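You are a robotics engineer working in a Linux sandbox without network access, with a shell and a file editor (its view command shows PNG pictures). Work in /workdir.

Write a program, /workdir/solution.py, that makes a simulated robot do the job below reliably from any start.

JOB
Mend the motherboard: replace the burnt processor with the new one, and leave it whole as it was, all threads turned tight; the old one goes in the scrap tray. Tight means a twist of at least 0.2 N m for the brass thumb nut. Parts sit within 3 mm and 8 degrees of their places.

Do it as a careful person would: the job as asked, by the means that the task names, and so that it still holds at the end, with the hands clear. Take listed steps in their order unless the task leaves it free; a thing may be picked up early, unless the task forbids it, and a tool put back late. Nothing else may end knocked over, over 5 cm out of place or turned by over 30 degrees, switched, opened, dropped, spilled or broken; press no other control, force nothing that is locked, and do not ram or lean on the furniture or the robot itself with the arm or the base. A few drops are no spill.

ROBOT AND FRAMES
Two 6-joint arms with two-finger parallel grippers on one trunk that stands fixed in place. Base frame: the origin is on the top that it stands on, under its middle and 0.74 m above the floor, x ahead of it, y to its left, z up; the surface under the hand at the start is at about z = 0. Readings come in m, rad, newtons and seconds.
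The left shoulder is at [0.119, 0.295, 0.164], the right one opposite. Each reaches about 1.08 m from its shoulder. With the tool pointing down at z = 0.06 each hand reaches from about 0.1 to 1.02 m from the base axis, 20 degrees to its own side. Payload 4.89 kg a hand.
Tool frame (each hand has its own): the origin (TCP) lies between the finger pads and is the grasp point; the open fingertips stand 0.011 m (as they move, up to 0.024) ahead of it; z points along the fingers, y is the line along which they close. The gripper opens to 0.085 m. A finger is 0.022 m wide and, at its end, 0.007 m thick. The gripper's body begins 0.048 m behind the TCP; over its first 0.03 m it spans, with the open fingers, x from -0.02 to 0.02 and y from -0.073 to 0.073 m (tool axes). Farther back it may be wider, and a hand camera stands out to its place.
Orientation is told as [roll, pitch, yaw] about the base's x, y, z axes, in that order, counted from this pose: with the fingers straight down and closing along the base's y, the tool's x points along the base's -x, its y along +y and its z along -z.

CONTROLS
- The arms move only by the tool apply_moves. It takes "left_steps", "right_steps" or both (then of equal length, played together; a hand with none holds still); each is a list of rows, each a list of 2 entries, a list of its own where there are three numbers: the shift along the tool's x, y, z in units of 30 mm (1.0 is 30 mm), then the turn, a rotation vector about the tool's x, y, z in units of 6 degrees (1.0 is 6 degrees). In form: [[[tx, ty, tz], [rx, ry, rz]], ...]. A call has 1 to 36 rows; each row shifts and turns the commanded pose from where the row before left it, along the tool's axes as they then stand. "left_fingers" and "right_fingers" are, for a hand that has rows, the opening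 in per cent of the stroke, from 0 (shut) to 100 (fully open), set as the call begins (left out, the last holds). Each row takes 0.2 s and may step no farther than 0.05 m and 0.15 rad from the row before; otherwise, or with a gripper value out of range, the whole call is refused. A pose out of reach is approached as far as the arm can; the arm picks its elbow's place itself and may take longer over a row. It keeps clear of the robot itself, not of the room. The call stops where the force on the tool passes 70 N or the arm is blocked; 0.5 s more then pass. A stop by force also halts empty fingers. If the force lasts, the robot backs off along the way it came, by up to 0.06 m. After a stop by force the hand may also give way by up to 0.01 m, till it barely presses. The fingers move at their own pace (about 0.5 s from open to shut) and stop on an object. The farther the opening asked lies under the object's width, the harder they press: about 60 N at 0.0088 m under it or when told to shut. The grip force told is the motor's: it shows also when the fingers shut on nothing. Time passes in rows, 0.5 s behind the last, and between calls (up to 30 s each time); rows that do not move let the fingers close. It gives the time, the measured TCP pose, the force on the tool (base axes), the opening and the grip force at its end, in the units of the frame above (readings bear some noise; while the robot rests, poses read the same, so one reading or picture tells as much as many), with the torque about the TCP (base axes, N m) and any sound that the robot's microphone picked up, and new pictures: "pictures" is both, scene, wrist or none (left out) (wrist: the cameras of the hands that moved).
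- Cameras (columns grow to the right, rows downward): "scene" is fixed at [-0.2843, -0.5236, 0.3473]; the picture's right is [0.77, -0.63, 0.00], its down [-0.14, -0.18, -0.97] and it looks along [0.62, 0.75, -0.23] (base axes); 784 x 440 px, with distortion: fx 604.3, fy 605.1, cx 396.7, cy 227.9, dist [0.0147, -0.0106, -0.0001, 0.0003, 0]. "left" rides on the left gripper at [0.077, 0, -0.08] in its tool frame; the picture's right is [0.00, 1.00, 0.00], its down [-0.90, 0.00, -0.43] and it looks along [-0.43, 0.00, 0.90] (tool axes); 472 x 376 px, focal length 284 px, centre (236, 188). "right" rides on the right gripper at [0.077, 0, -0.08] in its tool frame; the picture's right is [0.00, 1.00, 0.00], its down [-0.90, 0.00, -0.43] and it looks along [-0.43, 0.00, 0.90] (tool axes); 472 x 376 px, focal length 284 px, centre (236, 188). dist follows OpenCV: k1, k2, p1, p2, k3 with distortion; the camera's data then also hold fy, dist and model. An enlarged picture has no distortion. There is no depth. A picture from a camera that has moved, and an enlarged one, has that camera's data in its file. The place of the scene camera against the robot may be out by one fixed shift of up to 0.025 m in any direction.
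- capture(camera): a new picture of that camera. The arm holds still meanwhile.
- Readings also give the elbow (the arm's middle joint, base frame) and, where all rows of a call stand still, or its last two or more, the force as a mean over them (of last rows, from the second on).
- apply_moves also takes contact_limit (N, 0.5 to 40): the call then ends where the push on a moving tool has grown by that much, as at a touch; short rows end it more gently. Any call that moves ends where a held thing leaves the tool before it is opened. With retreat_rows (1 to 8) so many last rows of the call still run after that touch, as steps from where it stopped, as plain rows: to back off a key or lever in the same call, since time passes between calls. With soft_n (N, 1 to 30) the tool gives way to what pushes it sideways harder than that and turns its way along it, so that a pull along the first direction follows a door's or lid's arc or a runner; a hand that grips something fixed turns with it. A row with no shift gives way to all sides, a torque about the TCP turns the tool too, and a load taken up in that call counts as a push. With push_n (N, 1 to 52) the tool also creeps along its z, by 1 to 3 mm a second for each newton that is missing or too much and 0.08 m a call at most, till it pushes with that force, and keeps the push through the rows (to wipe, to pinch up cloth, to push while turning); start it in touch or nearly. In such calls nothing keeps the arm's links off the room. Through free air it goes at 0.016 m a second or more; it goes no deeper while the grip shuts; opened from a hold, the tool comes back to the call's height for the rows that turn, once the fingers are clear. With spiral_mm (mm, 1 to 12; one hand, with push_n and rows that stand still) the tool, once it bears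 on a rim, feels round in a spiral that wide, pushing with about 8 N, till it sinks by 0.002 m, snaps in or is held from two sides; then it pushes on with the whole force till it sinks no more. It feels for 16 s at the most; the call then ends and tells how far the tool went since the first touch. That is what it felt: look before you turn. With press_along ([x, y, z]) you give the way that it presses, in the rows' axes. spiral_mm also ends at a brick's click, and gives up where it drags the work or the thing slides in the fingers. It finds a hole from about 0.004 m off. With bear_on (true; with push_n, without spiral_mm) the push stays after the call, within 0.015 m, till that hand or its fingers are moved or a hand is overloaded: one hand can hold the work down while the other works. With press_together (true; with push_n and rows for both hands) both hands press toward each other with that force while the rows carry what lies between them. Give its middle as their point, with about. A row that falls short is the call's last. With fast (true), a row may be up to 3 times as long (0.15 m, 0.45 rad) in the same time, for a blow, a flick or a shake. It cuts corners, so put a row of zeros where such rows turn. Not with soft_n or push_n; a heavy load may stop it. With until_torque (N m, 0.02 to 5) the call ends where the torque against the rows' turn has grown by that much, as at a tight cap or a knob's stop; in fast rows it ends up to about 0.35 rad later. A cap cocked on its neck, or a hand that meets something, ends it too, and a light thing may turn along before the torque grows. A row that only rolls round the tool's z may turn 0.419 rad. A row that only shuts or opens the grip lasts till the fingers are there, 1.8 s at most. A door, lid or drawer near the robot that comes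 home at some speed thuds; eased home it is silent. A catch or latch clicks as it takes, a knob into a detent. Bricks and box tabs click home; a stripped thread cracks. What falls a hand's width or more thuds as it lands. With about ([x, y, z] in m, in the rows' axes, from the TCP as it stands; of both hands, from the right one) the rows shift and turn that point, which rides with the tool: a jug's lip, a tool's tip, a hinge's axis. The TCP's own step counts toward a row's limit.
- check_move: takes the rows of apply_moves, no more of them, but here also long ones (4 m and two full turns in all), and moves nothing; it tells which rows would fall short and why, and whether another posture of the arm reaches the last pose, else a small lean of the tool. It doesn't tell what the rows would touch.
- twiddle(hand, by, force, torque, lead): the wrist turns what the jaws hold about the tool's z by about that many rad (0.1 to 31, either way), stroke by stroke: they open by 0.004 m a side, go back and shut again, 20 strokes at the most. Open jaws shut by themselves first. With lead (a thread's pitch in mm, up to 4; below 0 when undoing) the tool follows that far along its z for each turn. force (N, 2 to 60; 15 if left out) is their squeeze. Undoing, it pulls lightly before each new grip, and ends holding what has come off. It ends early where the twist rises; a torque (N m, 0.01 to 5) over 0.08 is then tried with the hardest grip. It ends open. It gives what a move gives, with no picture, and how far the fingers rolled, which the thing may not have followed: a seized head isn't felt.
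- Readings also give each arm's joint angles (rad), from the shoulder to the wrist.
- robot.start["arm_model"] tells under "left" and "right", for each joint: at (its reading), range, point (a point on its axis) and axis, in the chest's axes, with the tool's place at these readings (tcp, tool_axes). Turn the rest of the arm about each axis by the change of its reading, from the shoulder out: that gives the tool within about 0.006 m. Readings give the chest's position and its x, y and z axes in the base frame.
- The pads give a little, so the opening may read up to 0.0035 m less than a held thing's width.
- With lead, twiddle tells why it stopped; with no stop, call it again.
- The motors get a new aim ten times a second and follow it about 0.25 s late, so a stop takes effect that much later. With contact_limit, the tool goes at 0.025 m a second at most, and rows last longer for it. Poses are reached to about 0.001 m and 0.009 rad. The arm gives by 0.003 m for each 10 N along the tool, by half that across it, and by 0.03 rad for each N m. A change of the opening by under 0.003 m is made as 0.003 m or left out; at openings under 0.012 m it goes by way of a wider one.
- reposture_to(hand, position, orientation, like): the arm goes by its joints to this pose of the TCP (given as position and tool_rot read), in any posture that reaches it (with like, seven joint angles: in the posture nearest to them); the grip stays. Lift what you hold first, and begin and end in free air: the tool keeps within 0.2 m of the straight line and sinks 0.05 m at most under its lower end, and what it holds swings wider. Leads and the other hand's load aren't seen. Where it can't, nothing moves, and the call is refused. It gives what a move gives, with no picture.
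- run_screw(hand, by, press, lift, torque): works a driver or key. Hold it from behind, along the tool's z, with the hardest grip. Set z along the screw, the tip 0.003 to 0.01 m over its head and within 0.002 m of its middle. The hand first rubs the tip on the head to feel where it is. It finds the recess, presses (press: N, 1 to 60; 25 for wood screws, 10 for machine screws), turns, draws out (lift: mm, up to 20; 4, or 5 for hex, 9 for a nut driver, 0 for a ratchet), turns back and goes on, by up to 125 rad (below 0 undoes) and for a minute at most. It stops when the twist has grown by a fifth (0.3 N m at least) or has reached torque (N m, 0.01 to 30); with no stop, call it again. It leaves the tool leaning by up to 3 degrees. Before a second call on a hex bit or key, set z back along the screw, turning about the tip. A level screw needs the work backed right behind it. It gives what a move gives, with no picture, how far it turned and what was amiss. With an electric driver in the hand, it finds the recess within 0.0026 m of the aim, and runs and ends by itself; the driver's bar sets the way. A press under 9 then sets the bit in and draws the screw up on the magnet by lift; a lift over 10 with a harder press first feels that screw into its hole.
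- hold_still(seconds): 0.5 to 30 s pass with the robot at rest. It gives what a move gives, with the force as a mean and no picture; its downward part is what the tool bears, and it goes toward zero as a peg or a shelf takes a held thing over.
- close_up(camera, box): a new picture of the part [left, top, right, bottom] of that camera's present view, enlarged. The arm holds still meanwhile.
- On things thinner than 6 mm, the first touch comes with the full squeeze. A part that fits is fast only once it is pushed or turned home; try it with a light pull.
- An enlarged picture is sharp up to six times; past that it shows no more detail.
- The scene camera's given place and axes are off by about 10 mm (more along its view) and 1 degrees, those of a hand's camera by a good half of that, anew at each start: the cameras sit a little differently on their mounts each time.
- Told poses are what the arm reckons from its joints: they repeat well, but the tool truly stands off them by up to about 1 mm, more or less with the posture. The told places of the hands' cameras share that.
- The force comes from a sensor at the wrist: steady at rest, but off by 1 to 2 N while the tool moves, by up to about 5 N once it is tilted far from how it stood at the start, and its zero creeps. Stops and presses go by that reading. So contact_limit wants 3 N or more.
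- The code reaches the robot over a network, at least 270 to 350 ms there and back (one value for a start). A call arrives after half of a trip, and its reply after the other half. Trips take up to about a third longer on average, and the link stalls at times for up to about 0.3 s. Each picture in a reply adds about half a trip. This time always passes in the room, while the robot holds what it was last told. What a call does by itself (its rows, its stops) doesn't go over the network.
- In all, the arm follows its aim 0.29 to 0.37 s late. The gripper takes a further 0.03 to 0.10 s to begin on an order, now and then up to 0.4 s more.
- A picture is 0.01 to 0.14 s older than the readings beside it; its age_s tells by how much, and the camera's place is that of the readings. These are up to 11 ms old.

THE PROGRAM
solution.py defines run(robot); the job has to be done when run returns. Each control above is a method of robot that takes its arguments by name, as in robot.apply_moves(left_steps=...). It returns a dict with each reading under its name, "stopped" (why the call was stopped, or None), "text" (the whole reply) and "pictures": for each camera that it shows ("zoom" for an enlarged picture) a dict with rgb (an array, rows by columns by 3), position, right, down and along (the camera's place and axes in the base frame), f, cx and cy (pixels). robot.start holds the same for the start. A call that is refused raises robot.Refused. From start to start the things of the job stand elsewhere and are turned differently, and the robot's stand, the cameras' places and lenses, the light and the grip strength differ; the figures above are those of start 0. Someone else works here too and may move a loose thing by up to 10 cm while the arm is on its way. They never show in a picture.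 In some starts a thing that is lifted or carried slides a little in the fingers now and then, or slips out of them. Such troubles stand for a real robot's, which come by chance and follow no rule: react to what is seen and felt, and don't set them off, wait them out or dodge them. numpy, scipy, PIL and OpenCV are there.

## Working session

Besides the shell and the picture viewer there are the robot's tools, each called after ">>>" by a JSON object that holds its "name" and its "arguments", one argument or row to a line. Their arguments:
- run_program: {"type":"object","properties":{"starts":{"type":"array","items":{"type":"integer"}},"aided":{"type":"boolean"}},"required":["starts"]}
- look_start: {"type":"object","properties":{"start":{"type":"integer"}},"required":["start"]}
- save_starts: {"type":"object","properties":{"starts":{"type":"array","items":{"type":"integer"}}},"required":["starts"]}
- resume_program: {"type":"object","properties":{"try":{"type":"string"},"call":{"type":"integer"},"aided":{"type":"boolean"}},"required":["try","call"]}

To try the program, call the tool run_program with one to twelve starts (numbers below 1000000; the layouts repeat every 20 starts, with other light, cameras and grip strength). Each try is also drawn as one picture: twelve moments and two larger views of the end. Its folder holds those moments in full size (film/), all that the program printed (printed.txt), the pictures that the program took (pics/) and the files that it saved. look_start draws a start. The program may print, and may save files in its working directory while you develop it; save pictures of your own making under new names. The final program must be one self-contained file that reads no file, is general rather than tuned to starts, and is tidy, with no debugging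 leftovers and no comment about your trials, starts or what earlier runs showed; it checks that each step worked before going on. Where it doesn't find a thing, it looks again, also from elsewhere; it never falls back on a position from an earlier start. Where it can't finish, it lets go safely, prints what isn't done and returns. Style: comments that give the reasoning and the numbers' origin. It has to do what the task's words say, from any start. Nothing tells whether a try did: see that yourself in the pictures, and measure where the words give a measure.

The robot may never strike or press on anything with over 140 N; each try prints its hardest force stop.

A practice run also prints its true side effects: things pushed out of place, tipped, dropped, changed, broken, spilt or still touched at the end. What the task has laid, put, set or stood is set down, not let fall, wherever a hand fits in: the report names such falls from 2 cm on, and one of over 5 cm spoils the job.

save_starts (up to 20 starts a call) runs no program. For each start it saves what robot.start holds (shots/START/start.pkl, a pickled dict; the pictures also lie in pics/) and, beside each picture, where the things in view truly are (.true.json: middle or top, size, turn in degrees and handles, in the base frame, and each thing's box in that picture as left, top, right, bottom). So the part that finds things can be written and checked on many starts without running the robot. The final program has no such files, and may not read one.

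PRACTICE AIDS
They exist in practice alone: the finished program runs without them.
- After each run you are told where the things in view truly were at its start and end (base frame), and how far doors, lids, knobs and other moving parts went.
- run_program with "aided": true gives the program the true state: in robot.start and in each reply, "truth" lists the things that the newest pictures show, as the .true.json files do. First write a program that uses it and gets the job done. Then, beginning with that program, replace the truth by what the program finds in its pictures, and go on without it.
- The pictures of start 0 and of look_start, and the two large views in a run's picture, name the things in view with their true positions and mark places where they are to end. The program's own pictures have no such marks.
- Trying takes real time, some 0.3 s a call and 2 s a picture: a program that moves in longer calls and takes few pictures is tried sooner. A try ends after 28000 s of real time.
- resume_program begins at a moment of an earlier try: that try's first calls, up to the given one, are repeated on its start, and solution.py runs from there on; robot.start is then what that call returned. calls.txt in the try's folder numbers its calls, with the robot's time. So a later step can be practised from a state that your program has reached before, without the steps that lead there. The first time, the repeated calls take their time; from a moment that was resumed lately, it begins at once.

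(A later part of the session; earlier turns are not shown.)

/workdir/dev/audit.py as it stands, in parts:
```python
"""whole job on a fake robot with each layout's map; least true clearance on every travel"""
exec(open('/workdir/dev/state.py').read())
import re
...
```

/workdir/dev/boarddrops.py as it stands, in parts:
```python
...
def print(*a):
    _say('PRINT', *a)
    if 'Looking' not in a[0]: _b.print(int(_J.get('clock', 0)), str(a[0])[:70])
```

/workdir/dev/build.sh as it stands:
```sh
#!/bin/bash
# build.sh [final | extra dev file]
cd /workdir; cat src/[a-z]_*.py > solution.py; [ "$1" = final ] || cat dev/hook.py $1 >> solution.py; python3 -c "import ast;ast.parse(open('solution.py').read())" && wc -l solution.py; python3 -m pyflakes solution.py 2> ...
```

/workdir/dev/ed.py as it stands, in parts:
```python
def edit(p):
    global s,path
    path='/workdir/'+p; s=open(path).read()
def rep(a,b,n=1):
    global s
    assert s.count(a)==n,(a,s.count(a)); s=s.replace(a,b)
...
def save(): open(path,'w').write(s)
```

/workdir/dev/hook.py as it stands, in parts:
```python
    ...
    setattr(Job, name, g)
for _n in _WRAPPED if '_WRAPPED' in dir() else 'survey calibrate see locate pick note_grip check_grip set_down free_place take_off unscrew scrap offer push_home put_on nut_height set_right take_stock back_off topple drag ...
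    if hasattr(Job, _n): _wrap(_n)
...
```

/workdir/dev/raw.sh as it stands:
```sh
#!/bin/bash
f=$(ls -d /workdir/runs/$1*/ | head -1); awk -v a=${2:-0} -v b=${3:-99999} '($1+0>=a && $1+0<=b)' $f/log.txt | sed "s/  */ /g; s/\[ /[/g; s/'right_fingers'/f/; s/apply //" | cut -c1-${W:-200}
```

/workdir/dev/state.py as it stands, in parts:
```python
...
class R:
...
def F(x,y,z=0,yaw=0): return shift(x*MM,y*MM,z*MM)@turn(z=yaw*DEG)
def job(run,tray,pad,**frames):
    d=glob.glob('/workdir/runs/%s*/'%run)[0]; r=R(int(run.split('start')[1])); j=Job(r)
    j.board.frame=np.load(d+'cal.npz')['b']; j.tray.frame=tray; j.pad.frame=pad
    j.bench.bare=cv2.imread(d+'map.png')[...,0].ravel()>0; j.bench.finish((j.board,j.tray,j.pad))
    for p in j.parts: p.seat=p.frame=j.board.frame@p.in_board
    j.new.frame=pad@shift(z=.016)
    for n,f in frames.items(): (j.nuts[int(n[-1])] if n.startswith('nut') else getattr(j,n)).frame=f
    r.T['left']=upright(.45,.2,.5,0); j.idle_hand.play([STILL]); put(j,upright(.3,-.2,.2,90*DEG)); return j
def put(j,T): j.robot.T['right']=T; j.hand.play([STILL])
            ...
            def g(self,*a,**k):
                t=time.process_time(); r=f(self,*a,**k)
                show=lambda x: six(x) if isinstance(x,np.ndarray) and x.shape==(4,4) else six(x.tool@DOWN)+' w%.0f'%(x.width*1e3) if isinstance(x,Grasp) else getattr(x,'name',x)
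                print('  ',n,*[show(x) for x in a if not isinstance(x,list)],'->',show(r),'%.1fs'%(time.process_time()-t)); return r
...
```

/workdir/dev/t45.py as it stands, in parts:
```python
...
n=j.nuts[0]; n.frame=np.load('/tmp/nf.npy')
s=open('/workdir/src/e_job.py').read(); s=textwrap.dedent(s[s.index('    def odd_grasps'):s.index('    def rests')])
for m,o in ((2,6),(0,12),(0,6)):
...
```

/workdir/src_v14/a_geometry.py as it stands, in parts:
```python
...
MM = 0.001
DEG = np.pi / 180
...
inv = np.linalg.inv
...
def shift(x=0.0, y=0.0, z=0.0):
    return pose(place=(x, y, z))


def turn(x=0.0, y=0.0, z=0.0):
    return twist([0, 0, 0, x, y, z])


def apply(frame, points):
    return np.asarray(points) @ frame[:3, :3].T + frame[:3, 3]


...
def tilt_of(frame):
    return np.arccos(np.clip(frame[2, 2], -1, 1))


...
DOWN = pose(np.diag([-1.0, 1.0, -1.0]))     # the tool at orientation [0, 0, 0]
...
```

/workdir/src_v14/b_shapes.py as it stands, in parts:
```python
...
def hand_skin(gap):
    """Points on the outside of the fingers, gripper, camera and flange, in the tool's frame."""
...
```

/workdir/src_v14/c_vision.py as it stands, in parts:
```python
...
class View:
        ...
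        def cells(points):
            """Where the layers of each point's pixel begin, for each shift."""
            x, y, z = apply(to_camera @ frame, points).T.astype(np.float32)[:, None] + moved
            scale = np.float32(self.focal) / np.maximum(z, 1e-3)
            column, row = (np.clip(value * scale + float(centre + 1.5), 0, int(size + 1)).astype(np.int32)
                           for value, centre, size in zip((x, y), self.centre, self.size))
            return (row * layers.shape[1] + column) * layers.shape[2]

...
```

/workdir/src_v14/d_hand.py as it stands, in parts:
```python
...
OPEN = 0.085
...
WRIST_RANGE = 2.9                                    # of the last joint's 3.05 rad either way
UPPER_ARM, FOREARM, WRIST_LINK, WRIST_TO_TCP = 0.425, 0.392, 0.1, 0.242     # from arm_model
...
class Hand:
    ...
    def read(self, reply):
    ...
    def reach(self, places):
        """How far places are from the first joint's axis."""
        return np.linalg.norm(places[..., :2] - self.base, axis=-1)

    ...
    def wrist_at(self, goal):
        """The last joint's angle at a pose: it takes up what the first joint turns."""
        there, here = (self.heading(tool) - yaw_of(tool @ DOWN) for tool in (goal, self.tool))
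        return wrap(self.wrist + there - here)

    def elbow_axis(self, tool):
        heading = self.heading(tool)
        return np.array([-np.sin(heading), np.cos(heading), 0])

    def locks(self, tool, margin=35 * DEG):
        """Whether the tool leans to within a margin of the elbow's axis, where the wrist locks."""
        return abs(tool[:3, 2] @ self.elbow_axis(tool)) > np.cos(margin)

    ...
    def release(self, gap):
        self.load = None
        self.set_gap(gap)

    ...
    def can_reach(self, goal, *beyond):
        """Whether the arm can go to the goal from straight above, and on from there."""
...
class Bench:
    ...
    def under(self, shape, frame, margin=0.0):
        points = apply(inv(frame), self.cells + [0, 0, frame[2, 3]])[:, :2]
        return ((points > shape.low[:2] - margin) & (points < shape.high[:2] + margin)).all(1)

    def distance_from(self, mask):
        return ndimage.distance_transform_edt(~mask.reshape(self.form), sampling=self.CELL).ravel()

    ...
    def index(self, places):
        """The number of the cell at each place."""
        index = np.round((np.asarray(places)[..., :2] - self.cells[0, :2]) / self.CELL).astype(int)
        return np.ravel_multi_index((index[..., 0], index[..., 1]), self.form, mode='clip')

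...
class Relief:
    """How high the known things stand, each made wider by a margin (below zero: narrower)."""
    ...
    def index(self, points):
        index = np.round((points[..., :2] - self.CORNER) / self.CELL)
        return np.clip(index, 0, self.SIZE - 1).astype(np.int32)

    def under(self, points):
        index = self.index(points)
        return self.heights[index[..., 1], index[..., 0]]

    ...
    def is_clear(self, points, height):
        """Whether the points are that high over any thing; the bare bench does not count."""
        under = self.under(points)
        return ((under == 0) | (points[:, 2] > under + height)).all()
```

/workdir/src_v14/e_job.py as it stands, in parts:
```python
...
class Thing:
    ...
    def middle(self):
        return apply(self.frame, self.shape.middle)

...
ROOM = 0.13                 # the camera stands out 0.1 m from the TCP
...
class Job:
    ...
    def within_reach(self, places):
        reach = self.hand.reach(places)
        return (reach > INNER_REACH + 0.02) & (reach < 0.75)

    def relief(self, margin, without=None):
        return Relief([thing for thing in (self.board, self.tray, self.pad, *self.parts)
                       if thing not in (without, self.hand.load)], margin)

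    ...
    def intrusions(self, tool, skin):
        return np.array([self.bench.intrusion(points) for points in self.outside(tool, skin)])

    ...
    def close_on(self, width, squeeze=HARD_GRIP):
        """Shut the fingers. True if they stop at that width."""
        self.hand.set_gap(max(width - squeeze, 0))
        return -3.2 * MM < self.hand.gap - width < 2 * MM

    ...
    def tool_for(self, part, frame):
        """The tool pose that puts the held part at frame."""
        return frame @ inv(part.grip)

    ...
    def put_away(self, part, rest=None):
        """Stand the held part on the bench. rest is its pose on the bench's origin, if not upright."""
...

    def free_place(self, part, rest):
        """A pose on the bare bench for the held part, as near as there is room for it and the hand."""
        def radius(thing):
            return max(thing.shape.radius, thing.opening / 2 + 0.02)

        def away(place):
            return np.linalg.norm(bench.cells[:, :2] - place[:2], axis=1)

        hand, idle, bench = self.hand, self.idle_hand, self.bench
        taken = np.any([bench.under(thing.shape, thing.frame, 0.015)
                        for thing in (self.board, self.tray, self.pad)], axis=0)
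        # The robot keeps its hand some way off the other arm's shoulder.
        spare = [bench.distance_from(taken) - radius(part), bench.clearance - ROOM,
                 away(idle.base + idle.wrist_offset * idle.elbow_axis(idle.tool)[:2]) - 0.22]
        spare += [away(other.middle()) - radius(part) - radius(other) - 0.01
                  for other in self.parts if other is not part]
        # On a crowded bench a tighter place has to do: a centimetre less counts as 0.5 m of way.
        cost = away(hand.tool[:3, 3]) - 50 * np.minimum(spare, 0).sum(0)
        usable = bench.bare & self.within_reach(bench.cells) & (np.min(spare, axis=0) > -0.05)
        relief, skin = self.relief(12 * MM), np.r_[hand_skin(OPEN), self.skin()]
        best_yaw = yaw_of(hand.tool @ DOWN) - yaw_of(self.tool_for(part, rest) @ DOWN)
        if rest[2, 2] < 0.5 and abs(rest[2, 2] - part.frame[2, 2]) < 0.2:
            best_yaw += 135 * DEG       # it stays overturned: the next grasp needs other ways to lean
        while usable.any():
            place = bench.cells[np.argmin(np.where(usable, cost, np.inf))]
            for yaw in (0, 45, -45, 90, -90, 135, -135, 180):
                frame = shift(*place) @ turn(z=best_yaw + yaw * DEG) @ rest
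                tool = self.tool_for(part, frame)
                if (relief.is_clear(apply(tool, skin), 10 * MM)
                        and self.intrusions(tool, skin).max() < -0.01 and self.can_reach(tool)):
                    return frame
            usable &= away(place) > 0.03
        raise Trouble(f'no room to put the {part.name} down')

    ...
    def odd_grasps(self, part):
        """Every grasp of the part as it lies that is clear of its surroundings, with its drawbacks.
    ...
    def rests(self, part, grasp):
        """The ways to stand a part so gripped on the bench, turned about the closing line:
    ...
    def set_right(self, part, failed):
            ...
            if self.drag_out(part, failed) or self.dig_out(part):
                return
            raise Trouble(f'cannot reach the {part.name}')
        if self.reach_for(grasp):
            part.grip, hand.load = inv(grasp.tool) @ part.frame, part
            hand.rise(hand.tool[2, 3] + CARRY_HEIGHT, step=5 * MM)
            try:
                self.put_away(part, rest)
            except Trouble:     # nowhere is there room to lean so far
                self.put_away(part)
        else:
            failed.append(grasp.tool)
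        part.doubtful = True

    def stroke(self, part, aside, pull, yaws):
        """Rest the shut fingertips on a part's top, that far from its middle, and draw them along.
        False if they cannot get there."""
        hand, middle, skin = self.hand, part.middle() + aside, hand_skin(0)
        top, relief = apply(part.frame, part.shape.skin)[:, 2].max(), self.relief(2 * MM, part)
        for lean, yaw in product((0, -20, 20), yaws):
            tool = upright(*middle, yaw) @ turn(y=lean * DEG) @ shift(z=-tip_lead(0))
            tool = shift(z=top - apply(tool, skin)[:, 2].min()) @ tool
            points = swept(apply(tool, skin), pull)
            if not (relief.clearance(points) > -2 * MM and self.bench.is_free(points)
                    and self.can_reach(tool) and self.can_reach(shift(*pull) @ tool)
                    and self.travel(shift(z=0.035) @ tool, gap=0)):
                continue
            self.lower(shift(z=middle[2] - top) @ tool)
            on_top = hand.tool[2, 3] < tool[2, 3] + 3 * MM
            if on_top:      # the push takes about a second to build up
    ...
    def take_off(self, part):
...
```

View /workdir/pics/m.png

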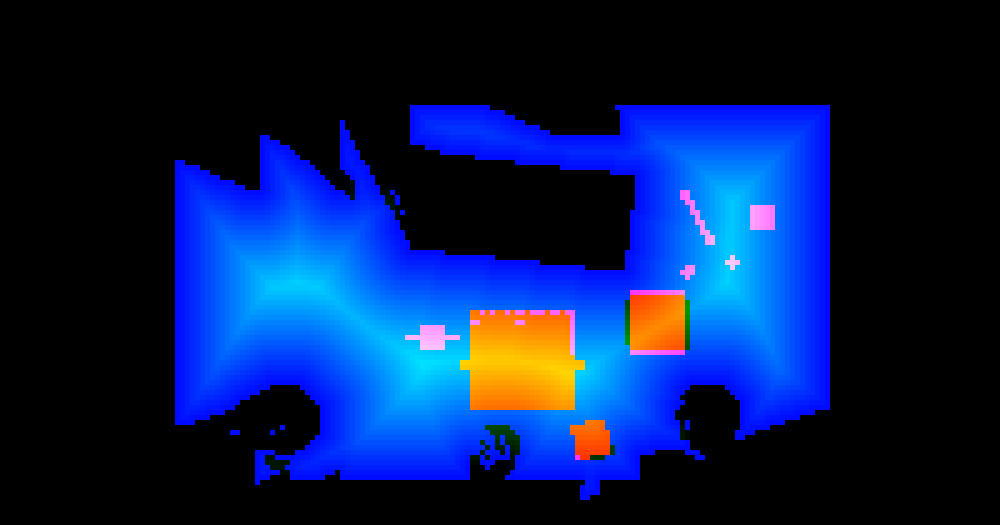

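View /workdir/runs/066_start465/film.png

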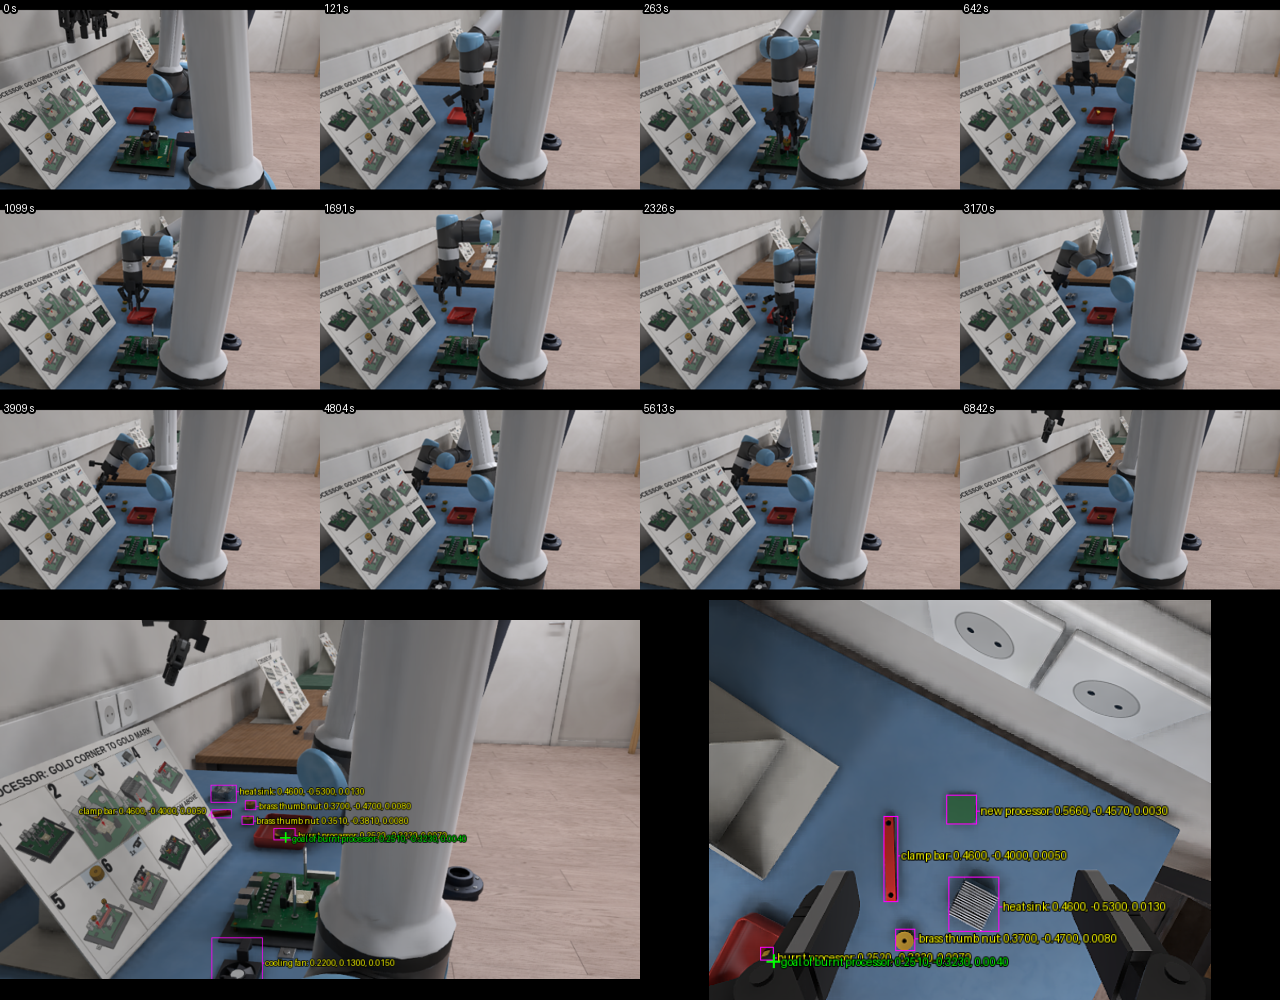

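```bash
cd /workdir && W=200 dev/lg.sh "066*466" 0 2560 | grep "SIGHT" | awk '{k=$3 $4; a[k]=$0} END{for(k in a) print a[k]}' | cut -c1-120; W=200 dev/lg.sh "066*466" 5850 6200 | grep -v find| cut -c1-170 | head -40; grep -n "def processor_shape" -A32 src/b_shapes.py; grep -n "^class Shape" -A62 src/b_shapes.py
```

```text
2407.6 SIGHT first thumb nut True [419.6 -510.6 0.1][0. 0. 0.4] T [330 -520 8] y-90.0 t0 [420 -510 8] y-16.0 t0
2535.9 SIGHT scrap tray True [253.6 -219.9 0.2][-0.1 0.2 87.8] T [254 -220 13] y-92.0 t0
1511.5 SIGHT second thumb nut True [330.1 -520.2 0. ][0. 0. -90.2] T [330 -520 8] y-90.0 t0 [420 -510 8] y-16.0 t0
1579.1 SIGHT fan True [340.4 -370. -0.3][-0.2 0. 4.5] T [340 -370 15] y-85.0 t0
1757.0 SIGHT new processor True [45.6 -143.4 16. ][-0.1 0.1 25.8] T [46 -144 19] y-64.0 t0
2413.0 SIGHT clamp bar True [470.3 -370.4 0.1][-0. 0. -50.9] T [470 -370 5] y-141.0 t0
2528.2 SIGHT heat sink True [561.7 -483. 0.1][0. -0. -67.1] T [560 -480 13] y23.0 t0
2543.0 SIGHT burnt processor True [165.4 50.2 25.9][-0. 0. -0.1] T [165 50 29] y-90.0 t0
5856.1 SIGHT scrap tray True [253.5 -219.9 0.1][0.3 0.3 87.9] T [254 -220 13] y-92.0 t0
5856.1 LOCATE new processor
5863.8 SIGHT new processor True [45.7 -143. 15.2][-1.2 0. 25.8] T [46 -144 19] y-64.0 t0
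5877.7 FREE_PLACE burnt processor
5877.7 FREE_PLACE burnt processor
5877.7 PLACE [150.2 -107.5 19.8][97.9 91.4 -51. ]
5877.7 SET_DOWN burnt processor
5892.5 LOCATE burnt processor
5892.5 PRINT Looking for the burnt processor.
5897.0 SUSPECTS pic 2892 [[149, -116, 0]] T [149 -116 3] y175.0 t180
5919.5 INSPECT burnt processor True at [149. -116. 0.] pic 2904 best mid [148.9 -115.6 2.6] tilt 180 col 0.62 met 0.81 t 4 took mid [149. -116. 3.] tilt 180 T [149 -116 3
5919.5 SET_RIGHT burnt processor
5919.5 TAKE_STOCK burnt processor
5919.5 LOCATE scrap tray
5932.6 SIGHT scrap tray True [253.8 -220.1 0.2][0.2 0.3 87.9] T [254 -220 13] y-92.0 t0
5932.6 LOCATE new processor
5940.4 SIGHT new processor True [45.5 -143.5 15.2][-1.3 0. 25.7] T [46 -144 19] y-64.0 t0
5954.7 FREE_PLACE burnt processor
5954.7 FREE_PLACE burnt processor
5954.7 PLACE [150.2 -107.5 19.8][98.6 90.7 -51.4]
5954.7 SET_DOWN burnt processor
5961.4 PRINT The burnt processor has slipped out of the fingers.
5963.1 LOCATE scrap tray
5970.1 SIGHT scrap tray True [253.7 -220.1 0.1][0.3 0.3 87.9] T [254 -220 13] y-92.0 t0
5970.1 PICK burnt processor
5970.1 LOCATE burnt processor
5970.1 PRINT Looking for the burnt processor.
5977.4 SUSPECTS pic 2933 [[158, -117, 0]] T [158 -117 3] y124.0 t180
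6000.2 INSPECT burnt processor True at [158. -117. 0.] pic 2945 best mid [157.7 -116.3 2.6] tilt 180 col 0.65 met 0.87 t 4 took mid [158. -116. 3.] tilt 180 T [158 -117 3
6000.2 SET_RIGHT burnt processor
6000.2 TAKE_STOCK burnt processor
6000.2 LOCATE scrap tray
6013.7 SIGHT scrap tray True [253.7 -220.1 0.1][0.3 0.3 87.9] T [254 -220 13] y-92.0 t0
6013.7 LOCATE new processor
6021.4 SIGHT new processor True [45.6 -143.2 15.2][-1.3 0. 25.8] T [46 -144 19] y-64.0 t0
6041.8 FREE_PLACE burnt processor
6041.8 PLACE [557.1 -369.4 19.7][66.1 54.4 64.9]
6041.8 SET_DOWN burnt processor
6068.1 LOCATE burnt processor
6068.1 PRINT Looking for the burnt processor.
277:def processor_shape(colour, underside):
278-    """The cut, gold corner is at (-x, +y), as it is in the socket."""
279-    def cut_square(half, cut):
280-        return np.array([[-half, -half], [half, -half], [half, half],
281-                         [cut - half, half], [-half, half - cut]])
282-
283-    shape = Shape(2)
284-    shape.block(cut_square(20, 5.5), 0, 2)
285-    shape.solid(cut_square(18.7, 4.7), 2, 6)
286-    shape.edge(cut_square(18.7, 4.7), 6)
287-    shape.edge(np.array([[-18.6, 5.2], [-5.2, 18.6]]), 6)
288-    band = np.array([[-16, 11], [-13.5, 13.5], [-11, 16]])
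289-    shape.paint('gold', band, 6, 0.5)
290-    shape.paint(colour, along(box(16, 16), 8)[0][:10], 6)
291-    shape.paint(colour, lattice([-15.5], [-10, -2]), 6, 0.2)
292-    shape.paint(underside, lattice(span(16, 16), span(16, 16)), 0, facing=-Z)
293-    shape.surround(colour, box(24, 24), 6, 12, 0.7)
294-    shape.paint(underside, along(box(24, 24), 12)[0], 0, -0.7, facing=-Z)
295-    for line in (X, Y):
296-        shape.pinch([(0, 0, 2)], line, 40)
297-    shape.stands([], 80)
298-    return shape.finished()
299-
300-
301-def tray_shape():
302-    shape = Shape(5)
303-    shape.edge(rounded(-65, 65, -55, 55, 12), 26)
304-    shape.edge(rounded(-65, 65, -55, 55, 12), 0)
305-    shape.solid(rounded(-65, 65, -55, 55, 12), 0, 26)
306-    shape.paint('red', along(box(58, 48), 16)[0], 26)
307-    shape.surround('red', box(73, 63), 26, 16)
308-    return shape.finished()
309-
57:class Shape:
58-    """What a thing looks like: edges, solids that hide edges, and spots of known colour.
59-    Its origin is the middle of its foot, with z up and y along the line of the studs."""
60-
61-    def __init__(self, step):
62-        self.step = step
63-        self.solids, self.hulls = [], []        # as planes, and as corners
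64-        self.skin = np.zeros((0, 3))            # as points, too dense for a stud to pass between
65-        self.points, self.directions = np.zeros((0, 3)), np.zeros((0, 3))
66-        self.spots, self.colours, self.weights = np.zeros((0, 3)), np.zeros(0, int), np.zeros(0)
67-        self.facing = np.zeros((0, 3))          # of each spot; zero for those beside the thing
68-        self.pinches = []       # where it can be gripped: (middle, closing line, width, is it poor)
69-        self.downs = []         # what it can stand on: (direction, grasps that it takes to right it)
70-        self.ways_up = [np.eye(4)]      # the same as turns, without those that look alike
71-        self.tipping = 0        # let go at up to this tilt, it falls upright
72-
73-    def edge(self, outline, z, step=None):
74-        points, directions = along(outline, step or self.step)
75-        self.points = np.r_[self.points, np.c_[points, np.full(len(points), z)] * MM]
76-        self.directions = np.r_[self.directions, np.c_[directions, np.zeros(len(points))]]
77-
78-    def solid(self, outline, z0, z1):
79-        normals, offsets = prism(outline, z0, z1)
80-        hull = np.array([[x, y, z] for x, y in outline for z in (z0, z1)]) * MM
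81-        counts = (np.ptp(hull, axis=0) // 0.015 + 2).astype(int)
82-        grid = lattice(*map(np.linspace, hull.min(0), hull.max(0), counts))
83-        self.solids.append((normals, offsets))
84-        self.hulls.append(hull)
85-        self.skin = np.r_[self.skin, hull, grid[(grid @ normals.T < offsets + 0.1 * MM).all(1)]]
86-
87-    def block(self, outline, z0, z1):
88-        self.solid(outline, z0, z1)
89-        self.edge(outline, z0)
90-        self.edge(outline, z1)
91-
92-    def paint(self, colour, spots, z, weight=1.0, facing=Z):
93-        """The spots have this colour; with a weight below zero they have another."""
94-        count = len(spots)
95-        self.spots = np.r_[self.spots, np.c_[np.array(spots), np.full(count, z)] * MM]
96-        self.colours = np.r_[self.colours, [COLOURS.index(colour)] * count]
97-        self.weights = np.r_[self.weights, [weight / count] * count]
98-        self.facing = np.r_[self.facing, np.broadcast_to(facing, (count, 3))]
99-
100-    def paint_sides(self, colour, outline, heights, step):
101-        """About a third of the sides faces up when the thing has fallen over."""
102-        spots, directions = along(outline, step)
103-        for z in heights:
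104-            self.paint(colour, spots, z, 3 / len(heights), np.cross(np.c_[directions, 0 * spots[:, 0]], Z))
105-
106-    def surround(self, colour, outline, height, step, weight=1.0):
107-        """The thing's colour ends within this outline, which keeps it from matching larger things."""
108-        for z in (0, height):
109-            self.paint(colour, along(outline, step)[0], z, -weight / 2, facing=0)
110-
111-    def upright_edge(self, x, y, z0, z1):
112-        heights = np.linspace(z0, z1, 5)[1:-1]
113-        self.points = np.r_[self.points, lattice([x], [y], heights) * MM]
114-        self.directions = np.r_[self.directions, [[0, 0, 1]] * len(heights)]
115-
116-    def pinch(self, middles, line, width, poor=False):
117-        self.pinches += [(np.array(middle) * MM, line, width * MM, poor) for middle in middles]
118-
119-    def stands(self, sides, tipping):
```

```bash
cd /workdir && cat > /tmp/t2.py <<'E'
exec(open('/workdir/dev/state.py').read())
from collections import Counter
def cases():
    yield job('066_start465',F(250,-320,0,0),F(17,-188,0,14),sink=F(460,-530),bar=F(460,-400,0,-61),nut0=F(370,-470),nut1=F(351,-381),fan=F(220,130),old=F(252,-323,4)),'new',F(567,-459,6,7)
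    yield job('066_start466',F(254,-220,0,88),F(46,-144,0,26),sink=F(561,-483,0,-67),bar=F(470,-370,0,-51),nut0=F(420,-510),nut1=F(330,-520),fan=F(340,-370,0,4)),'old',F(149,-116,6,-5)
for j,n,fr in cases():
    part=getattr(j,n); part.frame=fr@turn(x=np.pi); hand=j.hand; bench=j.bench; idle=j.idle_hand; self=j
    plans=[(10*rank+cost+lean**2,grasp,rest,lean) for grasp,cost in j.odd_grasps(part) for rank,lean,rest in j.rests(part,grasp)]
    print(Counter((round(tilt_of(g.tool@DOWN)/DEG),round(l/DEG)) for _,g,_,l in plans))
    for want in (70,-40,-30):
        c=[p for p in plans if round(p[3]/DEG)==want]
        if not c: continue
        _,grasp,rest,lean=min(c,key=lambda p:p[0])
        put(j,grasp.tool); j.close_on(grasp.width); part.grip,hand.load=inv(grasp.tool)@part.frame,part
        radius=lambda t:max(t.shape.radius,t.opening/2+.02); away=lambda p:np.linalg.norm(bench.cells[:,:2]-p[:2],axis=1)
        taken=np.any([bench.under(t.shape,t.frame,.015) for t in (j.board,j.tray,j.pad)],axis=0)
        spare=[bench.distance_from(taken)-radius(part),bench.clearance-ROOM,away(idle.base+idle.wrist_offset*idle.elbow_axis(idle.tool)[:2])-.22]
        spare+=[away(o.middle())-radius(part)-radius(o)-.01 for o in j.parts if o is not part]
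        usable=bench.bare&j.within_reach(bench.cells)&(np.min(spare,axis=0)>-.05)
        relief,skin=j.relief(12*MM),np.r_[hand_skin(OPEN),j.skin()]
        cnt=Counter(); ok=[]; t=time.time()
        while usable.any():
            place=bench.cells[np.argmax(usable)]
            for yaw in range(0,360,15):
                tool=j.tool_for(part,shift(*place)@turn(z=yaw*DEG)@rest)
                why=('near' if hand.reach(apply(tool,-WRIST_TO_TCP*Z))<.24 else 'lock' if hand.locks(tool) else 'relief' if not relief.is_clear(apply(tool,skin),10*MM) else 'intr' if j.intrusions(tool,skin).max()>=-.01 else 'wrist' if abs(hand.wrist_at(tool))>WRIST_RANGE else 'arm' if not j.can_reach(tool) else 'ok')
                cnt[why]+=1
                if why=='ok': ok.append((round(place[0]*100),round(place[1]*100),round(np.arctan2(tool[1,2],tool[0,2])/DEG),round(100*hand.reach(apply(tool,-WRIST_TO_TCP*Z)))))
            usable&=away(place)>.03
        print(want,cnt,'%.0fs'%(time.time()-t)); print(ok[:80]); hand.release(OPEN)
E
python3 /tmp/t2.py
```

```text
Counter({(0, 0): 76, (10, -10): 36, (10, 10): 24, (20, -20): 18, (40, 70): 12, (30, -30): 12, (20, 20): 12, (30, 30): 12, (40, 40): 12, (50, 50): 12, (40, -40): 8, (60, 60): 8, (70, -40): 4, (70, 70): 4})
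70 Counter({'relief': 1197, 'lock': 752, 'intr': 538, 'near': 279, 'ok': 38, 'wrist': 3, 'arm': 1}) 1s
[(2, 11, -135, 72), (2, 11, -120, 75), (5, 9, -120, 74), (5, 12, -135, 74), (5, 12, -120, 77), (19, 22, -105, 90), (20, 25, -105, 93), (21, 28, -105, 97), (21, 28, -90, 96), (21, 31, -120, 99), (21, 31, -105, 100), (21, 31, -90, 99), (23, 23, -105, 92), (23, 23, -90, 92), (24, 26, -105, 95), (24, 26, -90, 95), (24, 29, -105, 98), (24, 29, -90, 98), (26, 22, -105, 92), (26, 22, -90, 91), (27, 25, -90, 94), (27, 25, -75, 92), (27, 28, -105, 98), (27, 28, -90, 97), (27, 28, -75, 95), (28, 19, -90, 89), (29, 22, -90, 92), (29, 22, -75, 90), (30, 25, -90, 95), (30, 25, -75, 93), (30, 28, -90, 98), (30, 28, -75, 96), (31, 19, -75, 87), (32, 22, -90, 93), (32, 22, -75, 90), (33, 25, -75, 93), (36, 24, -75, 93), (36, 24, -60, 89)]
-40 Counter({'relief': 1691, 'intr': 761, 'near': 225, 'ok': 111, 'wrist': 20}) 1s
[(2, 11, -165, 59), (2, 11, -150, 63), (2, 11, -135, 66), (2, 11, -120, 68), (5, 9, -135, 64), (5, 12, 90, 36), (5, 12, -135, 67), (8, 10, -135, 66), (8, 10, -75, 69), (10, 13, -135, 69), (10, 13, -60, 70), (11, 9, -90, 69), (11, 9, -75, 68), (11, 9, -60, 66), (13, 12, -60, 69), (18, 19, -30, 70), (19, 22, -15, 69), (20, 25, 0, 67), (21, 28, 0, 70), (21, 28, 15, 65), (21, 28, 30, 61), (21, 28, 45, 58), (21, 28, 60, 55), (21, 31, 15, 68), (21, 31, 30, 64), (21, 31, 45, 61), (21, 31, 60, 58), (23, 23, -90, 84), (24, 26, 0, 68), (24, 26, 45, 56), (24, 26, -90, 88), (24, 29, 15, 66), (24, 29, 30, 62), (24, 29, 45, 59), (24, 29, -90, 90), (26, 22, -90, 84), (26, 22, -75, 82), (27, 25, 30, 58), (27, 25, -90, 87), (27, 25, -75, 86), (27, 28, 0, 70), (27, 28, 15, 66), (27, 28, 30, 61), (27, 28, -90, 90), (27, 28, -75, 89), (29, 22, 15, 60), (29, 22, -90, 85), (29, 22, -75, 83),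 (29, 22, -60, 81), (29, 22, -45, 77), (30, 25, 0, 67), (30, 25, 15, 63), (30, 25, -75, 86), (30, 25, -60, 84), (30, 25, -15, 72), (30, 28, 0, 70), (30, 28, 15, 66), (30, 28, 30, 62), (30, 28, -90, 91), (30, 28, -75, 89), (30, 28, -60, 87), (31, -55, -105, 30), (31, 16, 0, 58), (31, 16, -30, 68), (31, 16, -15, 63), (31, 19, 0, 61), (31, 19, -60, 78), (31, 19, -30, 70), (31, 19, -15, 66), (32, -58, -90, 26), (32, 22, 0, 65), (32, 22, -75, 84), (32, 22, -60, 81), (32, 22, -45, 78), (32, 22, -30, 74), (32, 22, -15, 69), (33, 25, 0, 68), (33, 25, -75, 87), (33, 25, -60, 84), (33, 25, -45, 81)]
-30 Counter({'relief': 1696, 'intr': 656, 'ok': 264, 'near': 170, 'wrist': 22}) 1s
[(2, 11, 150, 47), (2, 11, 165, 50), (2, 11, 180, 54), (2, 11, -165, 57), (2, 11, -150, 60), (2, 11, -135, 62), (2, 11, -120, 64), (4, 6, 180, 49), (5, 9, 90, 39), (5, 9, 180, 52), (5, 9, -75, 63), (5, 12, 135, 46), (5, 12, 150, 49), (5, 12, 165, 52), (5, 12, 180, 55), (5, 12, -165, 58), (5, 12, -150, 61), (5, 12, -135, 63), (5, 12, -75, 66), (8, 10, 75, 40), (8, 10, -75, 64), (8, 10, -60, 63), (10, 13, 135, 48), (10, 13, -135, 65), (10, 13, -90, 67), (10, 13, -75, 67), (10, 13, -60, 66), (13, 12, -60, 65), (13, 12, -45, 63), (13, 15, 60, 46), (13, 15, 120, 48), (13, 15, -150, 66), (13, 15, -135, 68), (13, 15, -60, 68), (13, 15, -45, 66), (13, 15, -30, 63), (19, 22, -90, 77), (19, 22, -75, 77), (19, 22, -30, 70), (20, 25, 0, 67), (20, 25, 75, 56), (20, 25, 90, 56), (20, 25, 105, 58), (20, 25, -90, 81), (20, 25, -15, 70), (21, 28, 0, 70), (21, 28, 15, 67), (21, 28, 30, 64), (21, 28, 45, 62), (21, 28, 60, 60), (21, 28, -90, 84), (21, 31, 15, 70), (21, 31, 30, 67), (21, 31, 45, 65), (21, 31, 60, 63), (21, 31, -135, 85), (21, 31, -90, 87), (23, 23, -90, 79), (23, 23, -75, 78), (23, 23, -60, 76), (24, 26, 0,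 68), (24, 26, 15, 65), (24, 26, 30, 62), (24, 26, 45, 60), (24, 26, 90, 58), (24, 26, -90, 82), (24, 26, -75, 81), (24, 26, -15, 71), (24, 29, 0, 71), (24, 29, 15, 68), (24, 29, 30, 65), (24, 29, 45, 63), (24, 29, 60, 61), (24, 29, -90, 85), (24, 29, -75, 84), (26, 22, 30, 59), (26, 22, 45, 56), (27, 25, 0, 68), (27, 25, 15, 64), (27, 25, 30, 62)]
Counter({(0, 0): 80, (10, 10): 48, (10, -10): 47, (20, 20): 24, (20, -20): 21, (30, 30): 16, (40, 40): 16, (30, -30): 14, (50, 50): 14, (60, 60): 14, (40, 70): 10, (40, -40): 6})
70 Counter({'relief': 1023, 'lock': 522, 'near': 272, 'intr': 257, 'ok': 9, 'arm': 5}) 0s
[(21, 28, -90, 96), (21, 31, -90, 99), (22, 22, -90, 90), (23, 25, -90, 94), (24, 28, -90, 97), (27, 25, -75, 92), (27, 29, -75, 96), (30, 25, -75, 93), (30, 28, -75, 96)]
-40 Counter({'relief': 1480, 'intr': 347, 'near': 199, 'ok': 58, 'arm': 4}) 1s
[(20, 25, 0, 67), (20, 25, 15, 63), (21, 28, 0, 70), (21, 28, 15, 66), (21, 28, 45, 59), (21, 28, -90, 87), (21, 31, 15, 69), (21, 31, 45, 62), (21, 31, 60, 59), (21, 31, 75, 58), (22, 22, 0, 64), (22, 22, -15, 68), (23, 25, 0, 67), (23, 25, 15, 63), (24, 28, 0, 70), (24, 28, 15, 66), (24, 28, 30, 62), (26, 22, 0, 64), (26, 22, -15, 68), (27, 25, 0, 67), (27, 25, 15, 63), (27, 25, -15, 71), (27, 29, 0, 71), (27, 29, 15, 67), (30, 25, 0, 67), (30, 25, 15, 63), (30, 25, -45, 79), (30, 25, -30, 76), (30, 25, -15, 72), (30, 28, 0, 70), (30, 28, 15, 66), (30, 28, 30, 63), (33, 26, 0, 69), (33, 26, -15, 73), (42, -56, -105, 40), (42, -56, -90, 36), (45, -57, -105, 43), (45, -57, -90, 39), (45, -57, -75, 35), (45, -57, -60, 31), (48, -57, -90, 42), (48, -57, -75, 38), (48, -57, -60, 34), (48, -57, -45, 31), (48, -57, -30, 29), (48, -57, -15, 28), (49, -54, 0, 29), (49, -54, -30, 29), (49, -54, -15, 28), (49, -48, 0, 27), (49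, -48, 15, 29), (49, -45, -45, 33), (50, -51, 15, 31), (53, -41, -30, 34), (54, -38, -15, 33), (59, -36, 30, 39), (59, -33, 45, 42), (59, -30, 60, 45)]
-30 Counter({'relief': 1420, 'intr': 387, 'near': 147, 'ok': 131, 'wrist': 3}) 1s
[(13, -14, -165, 36), (16, -15, 135, 26), (16, -15, 150, 29), (16, -15, -30, 33), (16, -15, -15, 30), (17, -12, 135, 29), (20, -11, 120, 29), (20, 25, 0, 67), (20, 25, 15, 64), (20, 25, 30, 61), (20, 25, 45, 59), (20, 25, 60, 57), (20, 25, -90, 81), (20, 25, -15, 70), (21, 28, 0, 70), (21, 28, 15, 67), (21, 28, 30, 64), (21, 28, 45, 62), (21, 28, 60, 60), (21, 28, 75, 59), (21, 28, -90, 84), (21, 31, 15, 70), (21, 31, 30, 67), (21, 31, 45, 65), (21, 31, 60, 63), (21, 31, 75, 62), (21, 31, -90, 87), (22, 22, 0, 64), (22, 22, 15, 61), (22, 22, 30, 58), (22, 22, -60, 75), (22, 22, -15, 67), (23, 25, 0, 67), (23, 25, 15, 64), (23, 25, 30, 61), (23, 25, 45, 59), (23, 25, -75, 80), (23, 25, -15, 70), (24, 28, 0, 70), (24, 28, 15, 67), (24, 28, 30, 64), (24, 28, 45, 62), (24, 28, 60, 60), (24, 28, -75, 83), (26, 22, 0, 64), (26, 22, 15, 61), (26, 22, 30, 59), (26, 22, -45, 74), (26, 22, -30, 71), (26, 22, -15, 68), (27, 25, 0, 68), (27, 25, 15, 64), (27, 25, 30, 62), (27, 25, 45, 60), (27, 25, -30, 74), (27, 25, -15, 71), (27, 29, 0, 72), (27, 29, 15, 68), (27, 29, 30, 66), (27, 29, -15, 75), (30, 25, 0, 68), (30, 25, 15, 65), (30, 28, 0, 71), (39, -56, -90, 33), (42, -56, -105, 39), (42, -56, -90, 36), (42, -56, -75, 33), (43, -46, -105, 41), (43, -46, -90, 38), (43, -46, -75, 35), (45, -57, -105, 42), (45, -57, -90, 39), (45, -57, -75, 36), (45, -57, -60, 33), (45, -57, -45, 31), (45, -57, -30, 30), (46, -54, -30, 30), (46, -48, 30, 32), (46, -45, -105, 44), (46, -45, -90, 41)]
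```

```bash
cd /workdir && sed -e 's/for want in (70,-40,-30)/for want in (70,)/' -e 's/j.relief(12\*MM),np.r_\[hand_skin(OPEN),j.skin()\]/j.relief(5*MM),np.r_[hand_skin(.052),j.skin()]/' -e 's/skin),10\*MM)/skin),3*MM)/' -e 's/print(ok\[:80\])/print([o for o in ok if o[3]<68])/' /tmp/t2.py > /tmp/t3.py && python3 /tmp/t3.py; sed -i 's/away(place)>.03/away(place)>.015/' /tmp/t3.py; python3 /tmp/t3.py; grep -n "def hand_skin" -B22 -A22 src/b_shapes.py
```

```text
Counter({(0, 0): 76, (10, -10): 36, (10, 10): 24, (20, -20): 18, (40, 70): 12, (30, -30): 12, (20, 20): 12, (30, 30): 12, (40, 40): 12, (50, 50): 12, (40, -40): 8, (60, 60): 8, (70, -40): 4, (70, 70): 4})
70 Counter({'relief': 997, 'lock': 752, 'intr': 712, 'near': 279, 'ok': 46, 'arm': 16, 'wrist': 6}) 1s
[(32, -58, -150, 48), (32, -58, -135, 44)]
Counter({(0, 0): 80, (10, 10): 48, (10, -10): 47, (20, 20): 24, (20, -20): 21, (30, 30): 16, (40, 40): 16, (30, -30): 14, (50, 50): 14, (60, 60): 14, (40, 70): 10, (40, -40): 6})
70 Counter({'relief': 898, 'lock': 522, 'intr': 373, 'near': 272, 'arm': 11, 'ok': 9, 'wrist': 3}) 0s
[]
Counter({(0, 0): 76, (10, -10): 36, (10, 10): 24, (20, -20): 18, (40, 70): 12, (30, -30): 12, (20, 20): 12, (30, 30): 12, (40, 40): 12, (50, 50): 12, (40, -40): 8, (60, 60): 8, (70, -40): 4, (70, 70): 4})
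70 Counter({'relief': 1981, 'lock': 1580, 'intr': 1544, 'near': 529, 'ok': 98, 'arm': 37, 'wrist': 15}) 2s
[(31, -56, -150, 47), (33, -58, -135, 45)]
Counter({(0, 0): 80, (10, 10): 48, (10, -10): 47, (20, 20): 24, (20, -20): 21, (30, 30): 16, (40, 40): 16, (30, -30): 14, (50, 50): 14, (60, 60): 14, (40, 70): 10, (40, -40): 6})
70 Counter({'relief': 1796, 'lock': 1074, 'intr': 796, 'near': 520, 'ok': 18, 'arm': 16, 'wrist': 4}) 1s
[]
312-    """The pink pad on which the new processor waits."""
313-    shape = Shape(5)
314-    shape.solid(box(35, 35), 0, 3)
315-    shape.solid(box(20, 20), 3, 22)
316-    shape.edge(box(35, 35), 3)
317-    shape.paint('pink', along(box(30, 30), 12)[0], 3)
318-    shape.surround('pink', box(42, 42), 3, 16)
319-    return shape.finished()
320-
321-
322-def finger_solids(gap):
323-    """The fingers and their links in the tool's frame, a little oversize."""
324-    inner, tip = gap / 2 / MM, tip_lead(gap) / MM
325-    solids = []
326-    for side in (-1, 1):
327-        for width, y0, y1, z in ((12, inner - 0.3, inner + 10, tip + 1),
328-                                 (16, inner + 5, inner + 60, tip - 12),
329-                                 (20, max(0.8 * inner, 7), 70, tip - 51)):
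330-            solids.append(prism(rectangle(-width, width, *sorted((side * y0, side * y1))), -60, z))
331-    return solids
332-
333-
334:def hand_skin(gap):
335-    """Points on the outside of the fingers, gripper, camera and flange, in the tool's frame."""
336-    inner, tip = gap / 2 / MM, tip_lead(gap) / MM
337-    finger = np.r_[lattice(span(11, 5.5), inner + np.array([0, 3.7, 7.5]), [tip]),
338-                   lattice([-11, 11], [inner, inner + 8], tip - np.array([6, 12, 20])),
339-                   lattice([-12, 0, 12], [inner, inner + 13], [tip - 30]),
340-                   lattice(span(19, 9.5), inner + np.array([0, 15, 30]), [tip - 45]),
341-                   lattice(span(20, 10), np.arange(0, 74, 12), [-48])]
342-    camera = np.array([[x, y, z] for y in span(24, 12)
343-                       for x, z in ((56, -84), (70, -78), (84, -72), (98, -66), (110, -92))])
344-    rings = [np.c_[circle(radius, count=20), np.full(20, z)]
345-             for radius, z in ((40, -78), (40, -130), (48, -190))]
346-    return np.concatenate([finger, finger * [1, -1, 1], camera, *rings]) * MM
```

```bash
cd /workdir && python3 - <<'E'
exec(open('dev/ed.py').read())
edit('src/e_job.py')
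rep('''    def relief(self, margin, without=None):
        return Relief([thing for thing in (self.board, self.tray, self.pad, *self.parts)
                       if thing not in (without, self.hand.load)], margin)''','''    def relief(self, margin, *without):
        return Relief([thing for thing in (self.board, self.tray, self.pad, *self.parts)
                       if thing not in (*without, self.hand.load)], margin)''')
rep('''    def free_place(self, part, rest):''','''    def free_place(self, part, rest, *without):''')
rep('''                  for other in self.parts if other is not part]
        # On a crowded''','''                  for other in self.parts if other not in (part, *without)]
        # On a crowded''')
rep('''self.relief(12 * MM), np.r_''','''self.relief(12 * MM, *without), np.r_''')
rep('''            for yaw in (0, 45, -45, 90, -90, 135, -135, 180):
''','''            for yaw in sorted(range(180, -180, -15), key=lambda yaw: (yaw % 45 > 0, abs(yaw))):
''')
rep('''            except Trouble:     # nowhere is there room to lean so far
                self.put_away(part)
        else:
            failed.append(grasp.tool)
        part.doubtful = True
''','''            except Trouble:
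                self.make_room(part, rest)
        else:
            failed.append(grasp.tool)
        part.doubtful = True

    def make_room(self, part, rest):
        """Other parts lie wherever the hand could lean far enough to stand the held one so.
        Put it down as it is, and clear one such place."""
        loose = [other for other in self.cooler if other is not part and other.frame[2, 3] < 2 * MM]
        needed = apply(self.tool_for(part, self.free_place(part, rest, *loose)), self.skin())
        self.put_away(part)
        bench, bare = self.bench, self.bench.bare
        away, _ = KDTree(needed[:, :2]).query(bench.cells[:, :2])
        for other in loose:
            aside = away > other.shape.radius + 0.03
            if not aside[bench.index(other.middle())]:
                bench.bare, other.doubtful = bare & aside, True
                self.take_off(other)
        bench.bare = bare
''')
save()
E
cat dev/auto.py; tail -5 dev/cases.txt; sed -n 68,90p dev/hook.py
```

```text
# resume any logged run at a call: finds the run and call by the hand's position, rebuilds the Job, goes on for STEPS steps
exec(open('/workdir/dev/restore.py').read())
import re as _re
def _dev(robot):
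    p = np.array(robot.start['right_position']) * 1e3
    for run_, call, steps_, over_, lost_ in eval(open('/workdir/dev/cases.txt').read()):
        lines = open('/workdir/runs/%s/log.txt' % run_).read().split('\n')
        k = next(i for i, l in enumerate(lines) if ' #%d ' % call in l)
        q = np.array(_re.findall(r'\[([^\]]*)\]', lines[k])[0].split(), float)
        if np.abs(p - q).max() < 0.6: break
    else: raise SystemExit('no case')
    names = {'fan': 'fan', 'first thumb nut': 'nut0', 'second thumb nut': 'nut1', 'clamp bar': 'bar', 'heat sink': 'sink', 'burnt processor': 'old', 'new processor': 'new', 'scrap tray': 'tray'}
    frames, step, lost = {}, None, None
    for l in lines[:k + 1]:
        m = _re.search(r'SIGHT (.*) True \[([^\]]*)\]\[([^\]]*)\]', l) or _re.search(r'DROP (.*) \[([^\]]*)\]\[([^\]]*)\]', l)
        if m: frames[names[m[1]]] = (*map(float, m[2].split()), float(m[3].split()[2]))
        m = _re.search(r'The (.*) has slipped', l)
        if m: lost = m[1]
        m = _re.search(r'MISFIT ([a-z ]*) \d', l) or _re.search(r'NUT()xx', l)
        if m: frames.pop(names[m[1]], None)
        m = _re.search(r'\d (TAKE_OFF|SCRAP|PUT_ON|SCREW_ON|TIGHTEN) ?(.*)', l)
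        if m and not (m[1] == 'PUT_ON' and 'nut' in m[2]): step, lost = (m[1].lower(), m[2].strip()), None
    st = int(run_.split('start')[1]) % 20; frames.update(over_); lost = lost_ or lost
    frames.setdefault('tray', (800, 800, 0, 0)); frames['pad'] = (800, 800, 0, 0)
    job = _restore(robot, run_, frames)
    views = []
    for f in sorted((f for f in _glob.glob('/workdir/runs/%s/pics/*right.png' % run_) if '/000_' not in f), key=lambda f: int(f.split('/')[-1].split('_')[0]))[:3]:
        c = _json.load(open(f.replace('.png', '.json'))); c['rgb'] = cv2.imread(f)[..., ::-1]
        v = View(c, np.eye(4), OPEN, job.eye.mount_error, job.eye.bench_chroma); v.tool = v.told @ inv(job.eye.mount); views.append(v)
    for th in (job.pad, job.tray):
        if th.frame[0, 3] > .7: th.frame = None; job.spot(th, views)
    if 'new' not in frames and step[0] in ('take_off', 'scrap'): job.new.frame = job.pad.frame @ shift(z=.016)
    job.bench.finish((job.board, job.tray, job.pad))
    np.savez('cal.npz', e=job.eye.mount_error, b=job.board.frame, c=job.eye.bench_chroma)
    for part in job.parts:
        if part.name == lost: part.doubtful = True
    steps = job.steps()
    i = next(i for i, s in enumerate(steps) if s[1].__name__ in (step[0], 'g') and {'take_off': 'taken off', 'scrap': 'laid in', 'put_on': ' on', 'screw_on': 'screwed', 'tighten': 'tight'}[step[0]] in s[0] and step[1] in s[0] and not (step[0] == 'put_on' and 'off' in s[0]))
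    _say('RESUME', run_, call, steps[i][0], lost, {n: np.round(f) for n, f in frames.items()})
    try:
        for _, f, *a in steps[i:i + steps_]: f(*a)
        print('steps done')
    except Trouble as e: print(e)
    job.withdraw()
[('049_start427',588,1,{'nut0':(199,-45,20,0)},'first thumb nut'),
('049_start439',544,1,{'nut0':(326,-378,0,0)},'clamp bar'),
('049_start421',252,1,{'nut0':(271,-141,0,0),'bar':(150,-122,0,0)},'clamp bar'),
('049_start420',379,1,{},'second thumb nut')]
        if np.allclose(_pk.load(open('/workdir/shots/%d/start.pkl' % k, 'rb'))['right_position'], robot.start['right_position'], atol=1e-3): return k
_run = run
def run(robot):
    try:
        _say(_os.getcwd(), _start_number(robot)); _J['start'] = _start_number(robot)
        (_dev if '_dev' in globals() else _run)(_Robot(robot))
    except Exception: _say(_tb.format_exc()); _b.print(_tb.format_exc()[-600:])
```

```bash
cd /workdir && W=150 dev/raw.sh "066*466" 2558 2570 | grep "#"; W=150 dev/raw.sh "066*465" 2394 2400 | grep "#"; sed -i 's/topple drag_out inspect/topple drag_out make_room inspect/' dev/hook.py
```

```text
2558.9 #1159 15 [167.6 -73.6 70.6] [0.1 0. 123.8] F [0.8, -0.3, -0.7] Mz 0.02 gap 40.0 37.8 
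2560.3 #1160 1 {f: 54.1} [167.5 -73.6 70.6] [0.1 0. 123.8] F [0.7, -0.3, -0.4] Mz 0.03 gap 45.5 0.0 
2561.9 #1161 3 [167.6 -73.6 120.5] [0.1 -0.1 123.8] F [1.0, -0.8, -0.7] Mz 0.01 gap 45.5 0.1 
2569.8 #1164 28 {f: 100.0} [253.3 -220.2 149.6] [0.3 0. -30.1] F [0.7, -0.8, -1.0] Mz 0.0 gap 85.1 0.2 
2569.8 #1165 close_up [64, 0, 393, 262] 
2395.3 #1293 11 [90. -112. 65.2] [-0.1 -14.9 -82.8] F [0.2, 1.4, 0.4] Mz 0.0 gap 39.9 46.2 
2396.7 #1294 1 {f: 54.0} [89.9 -112. 65.2] [-0.1 -14.9 -82.8] F [0.0, 1.4, 0.8] Mz 0.01 gap 45.6 0.0 
2398.2 #1295 3 [89.5 -111.8 115.7] [-0.1 -14.9 -82.8] F [0.4, 1.6, 0.6] Mz -0.01 gap 45.6 0.0 
```

```bash
cd /workdir && cat > dev/cases.txt <<'E'
[('066_start465',1295,1,{},'new processor'),
('066_start466',1161,1,{},'burnt processor')]
E
dev/build.sh dev/auto.py
```

```text
2349 solution.py
```

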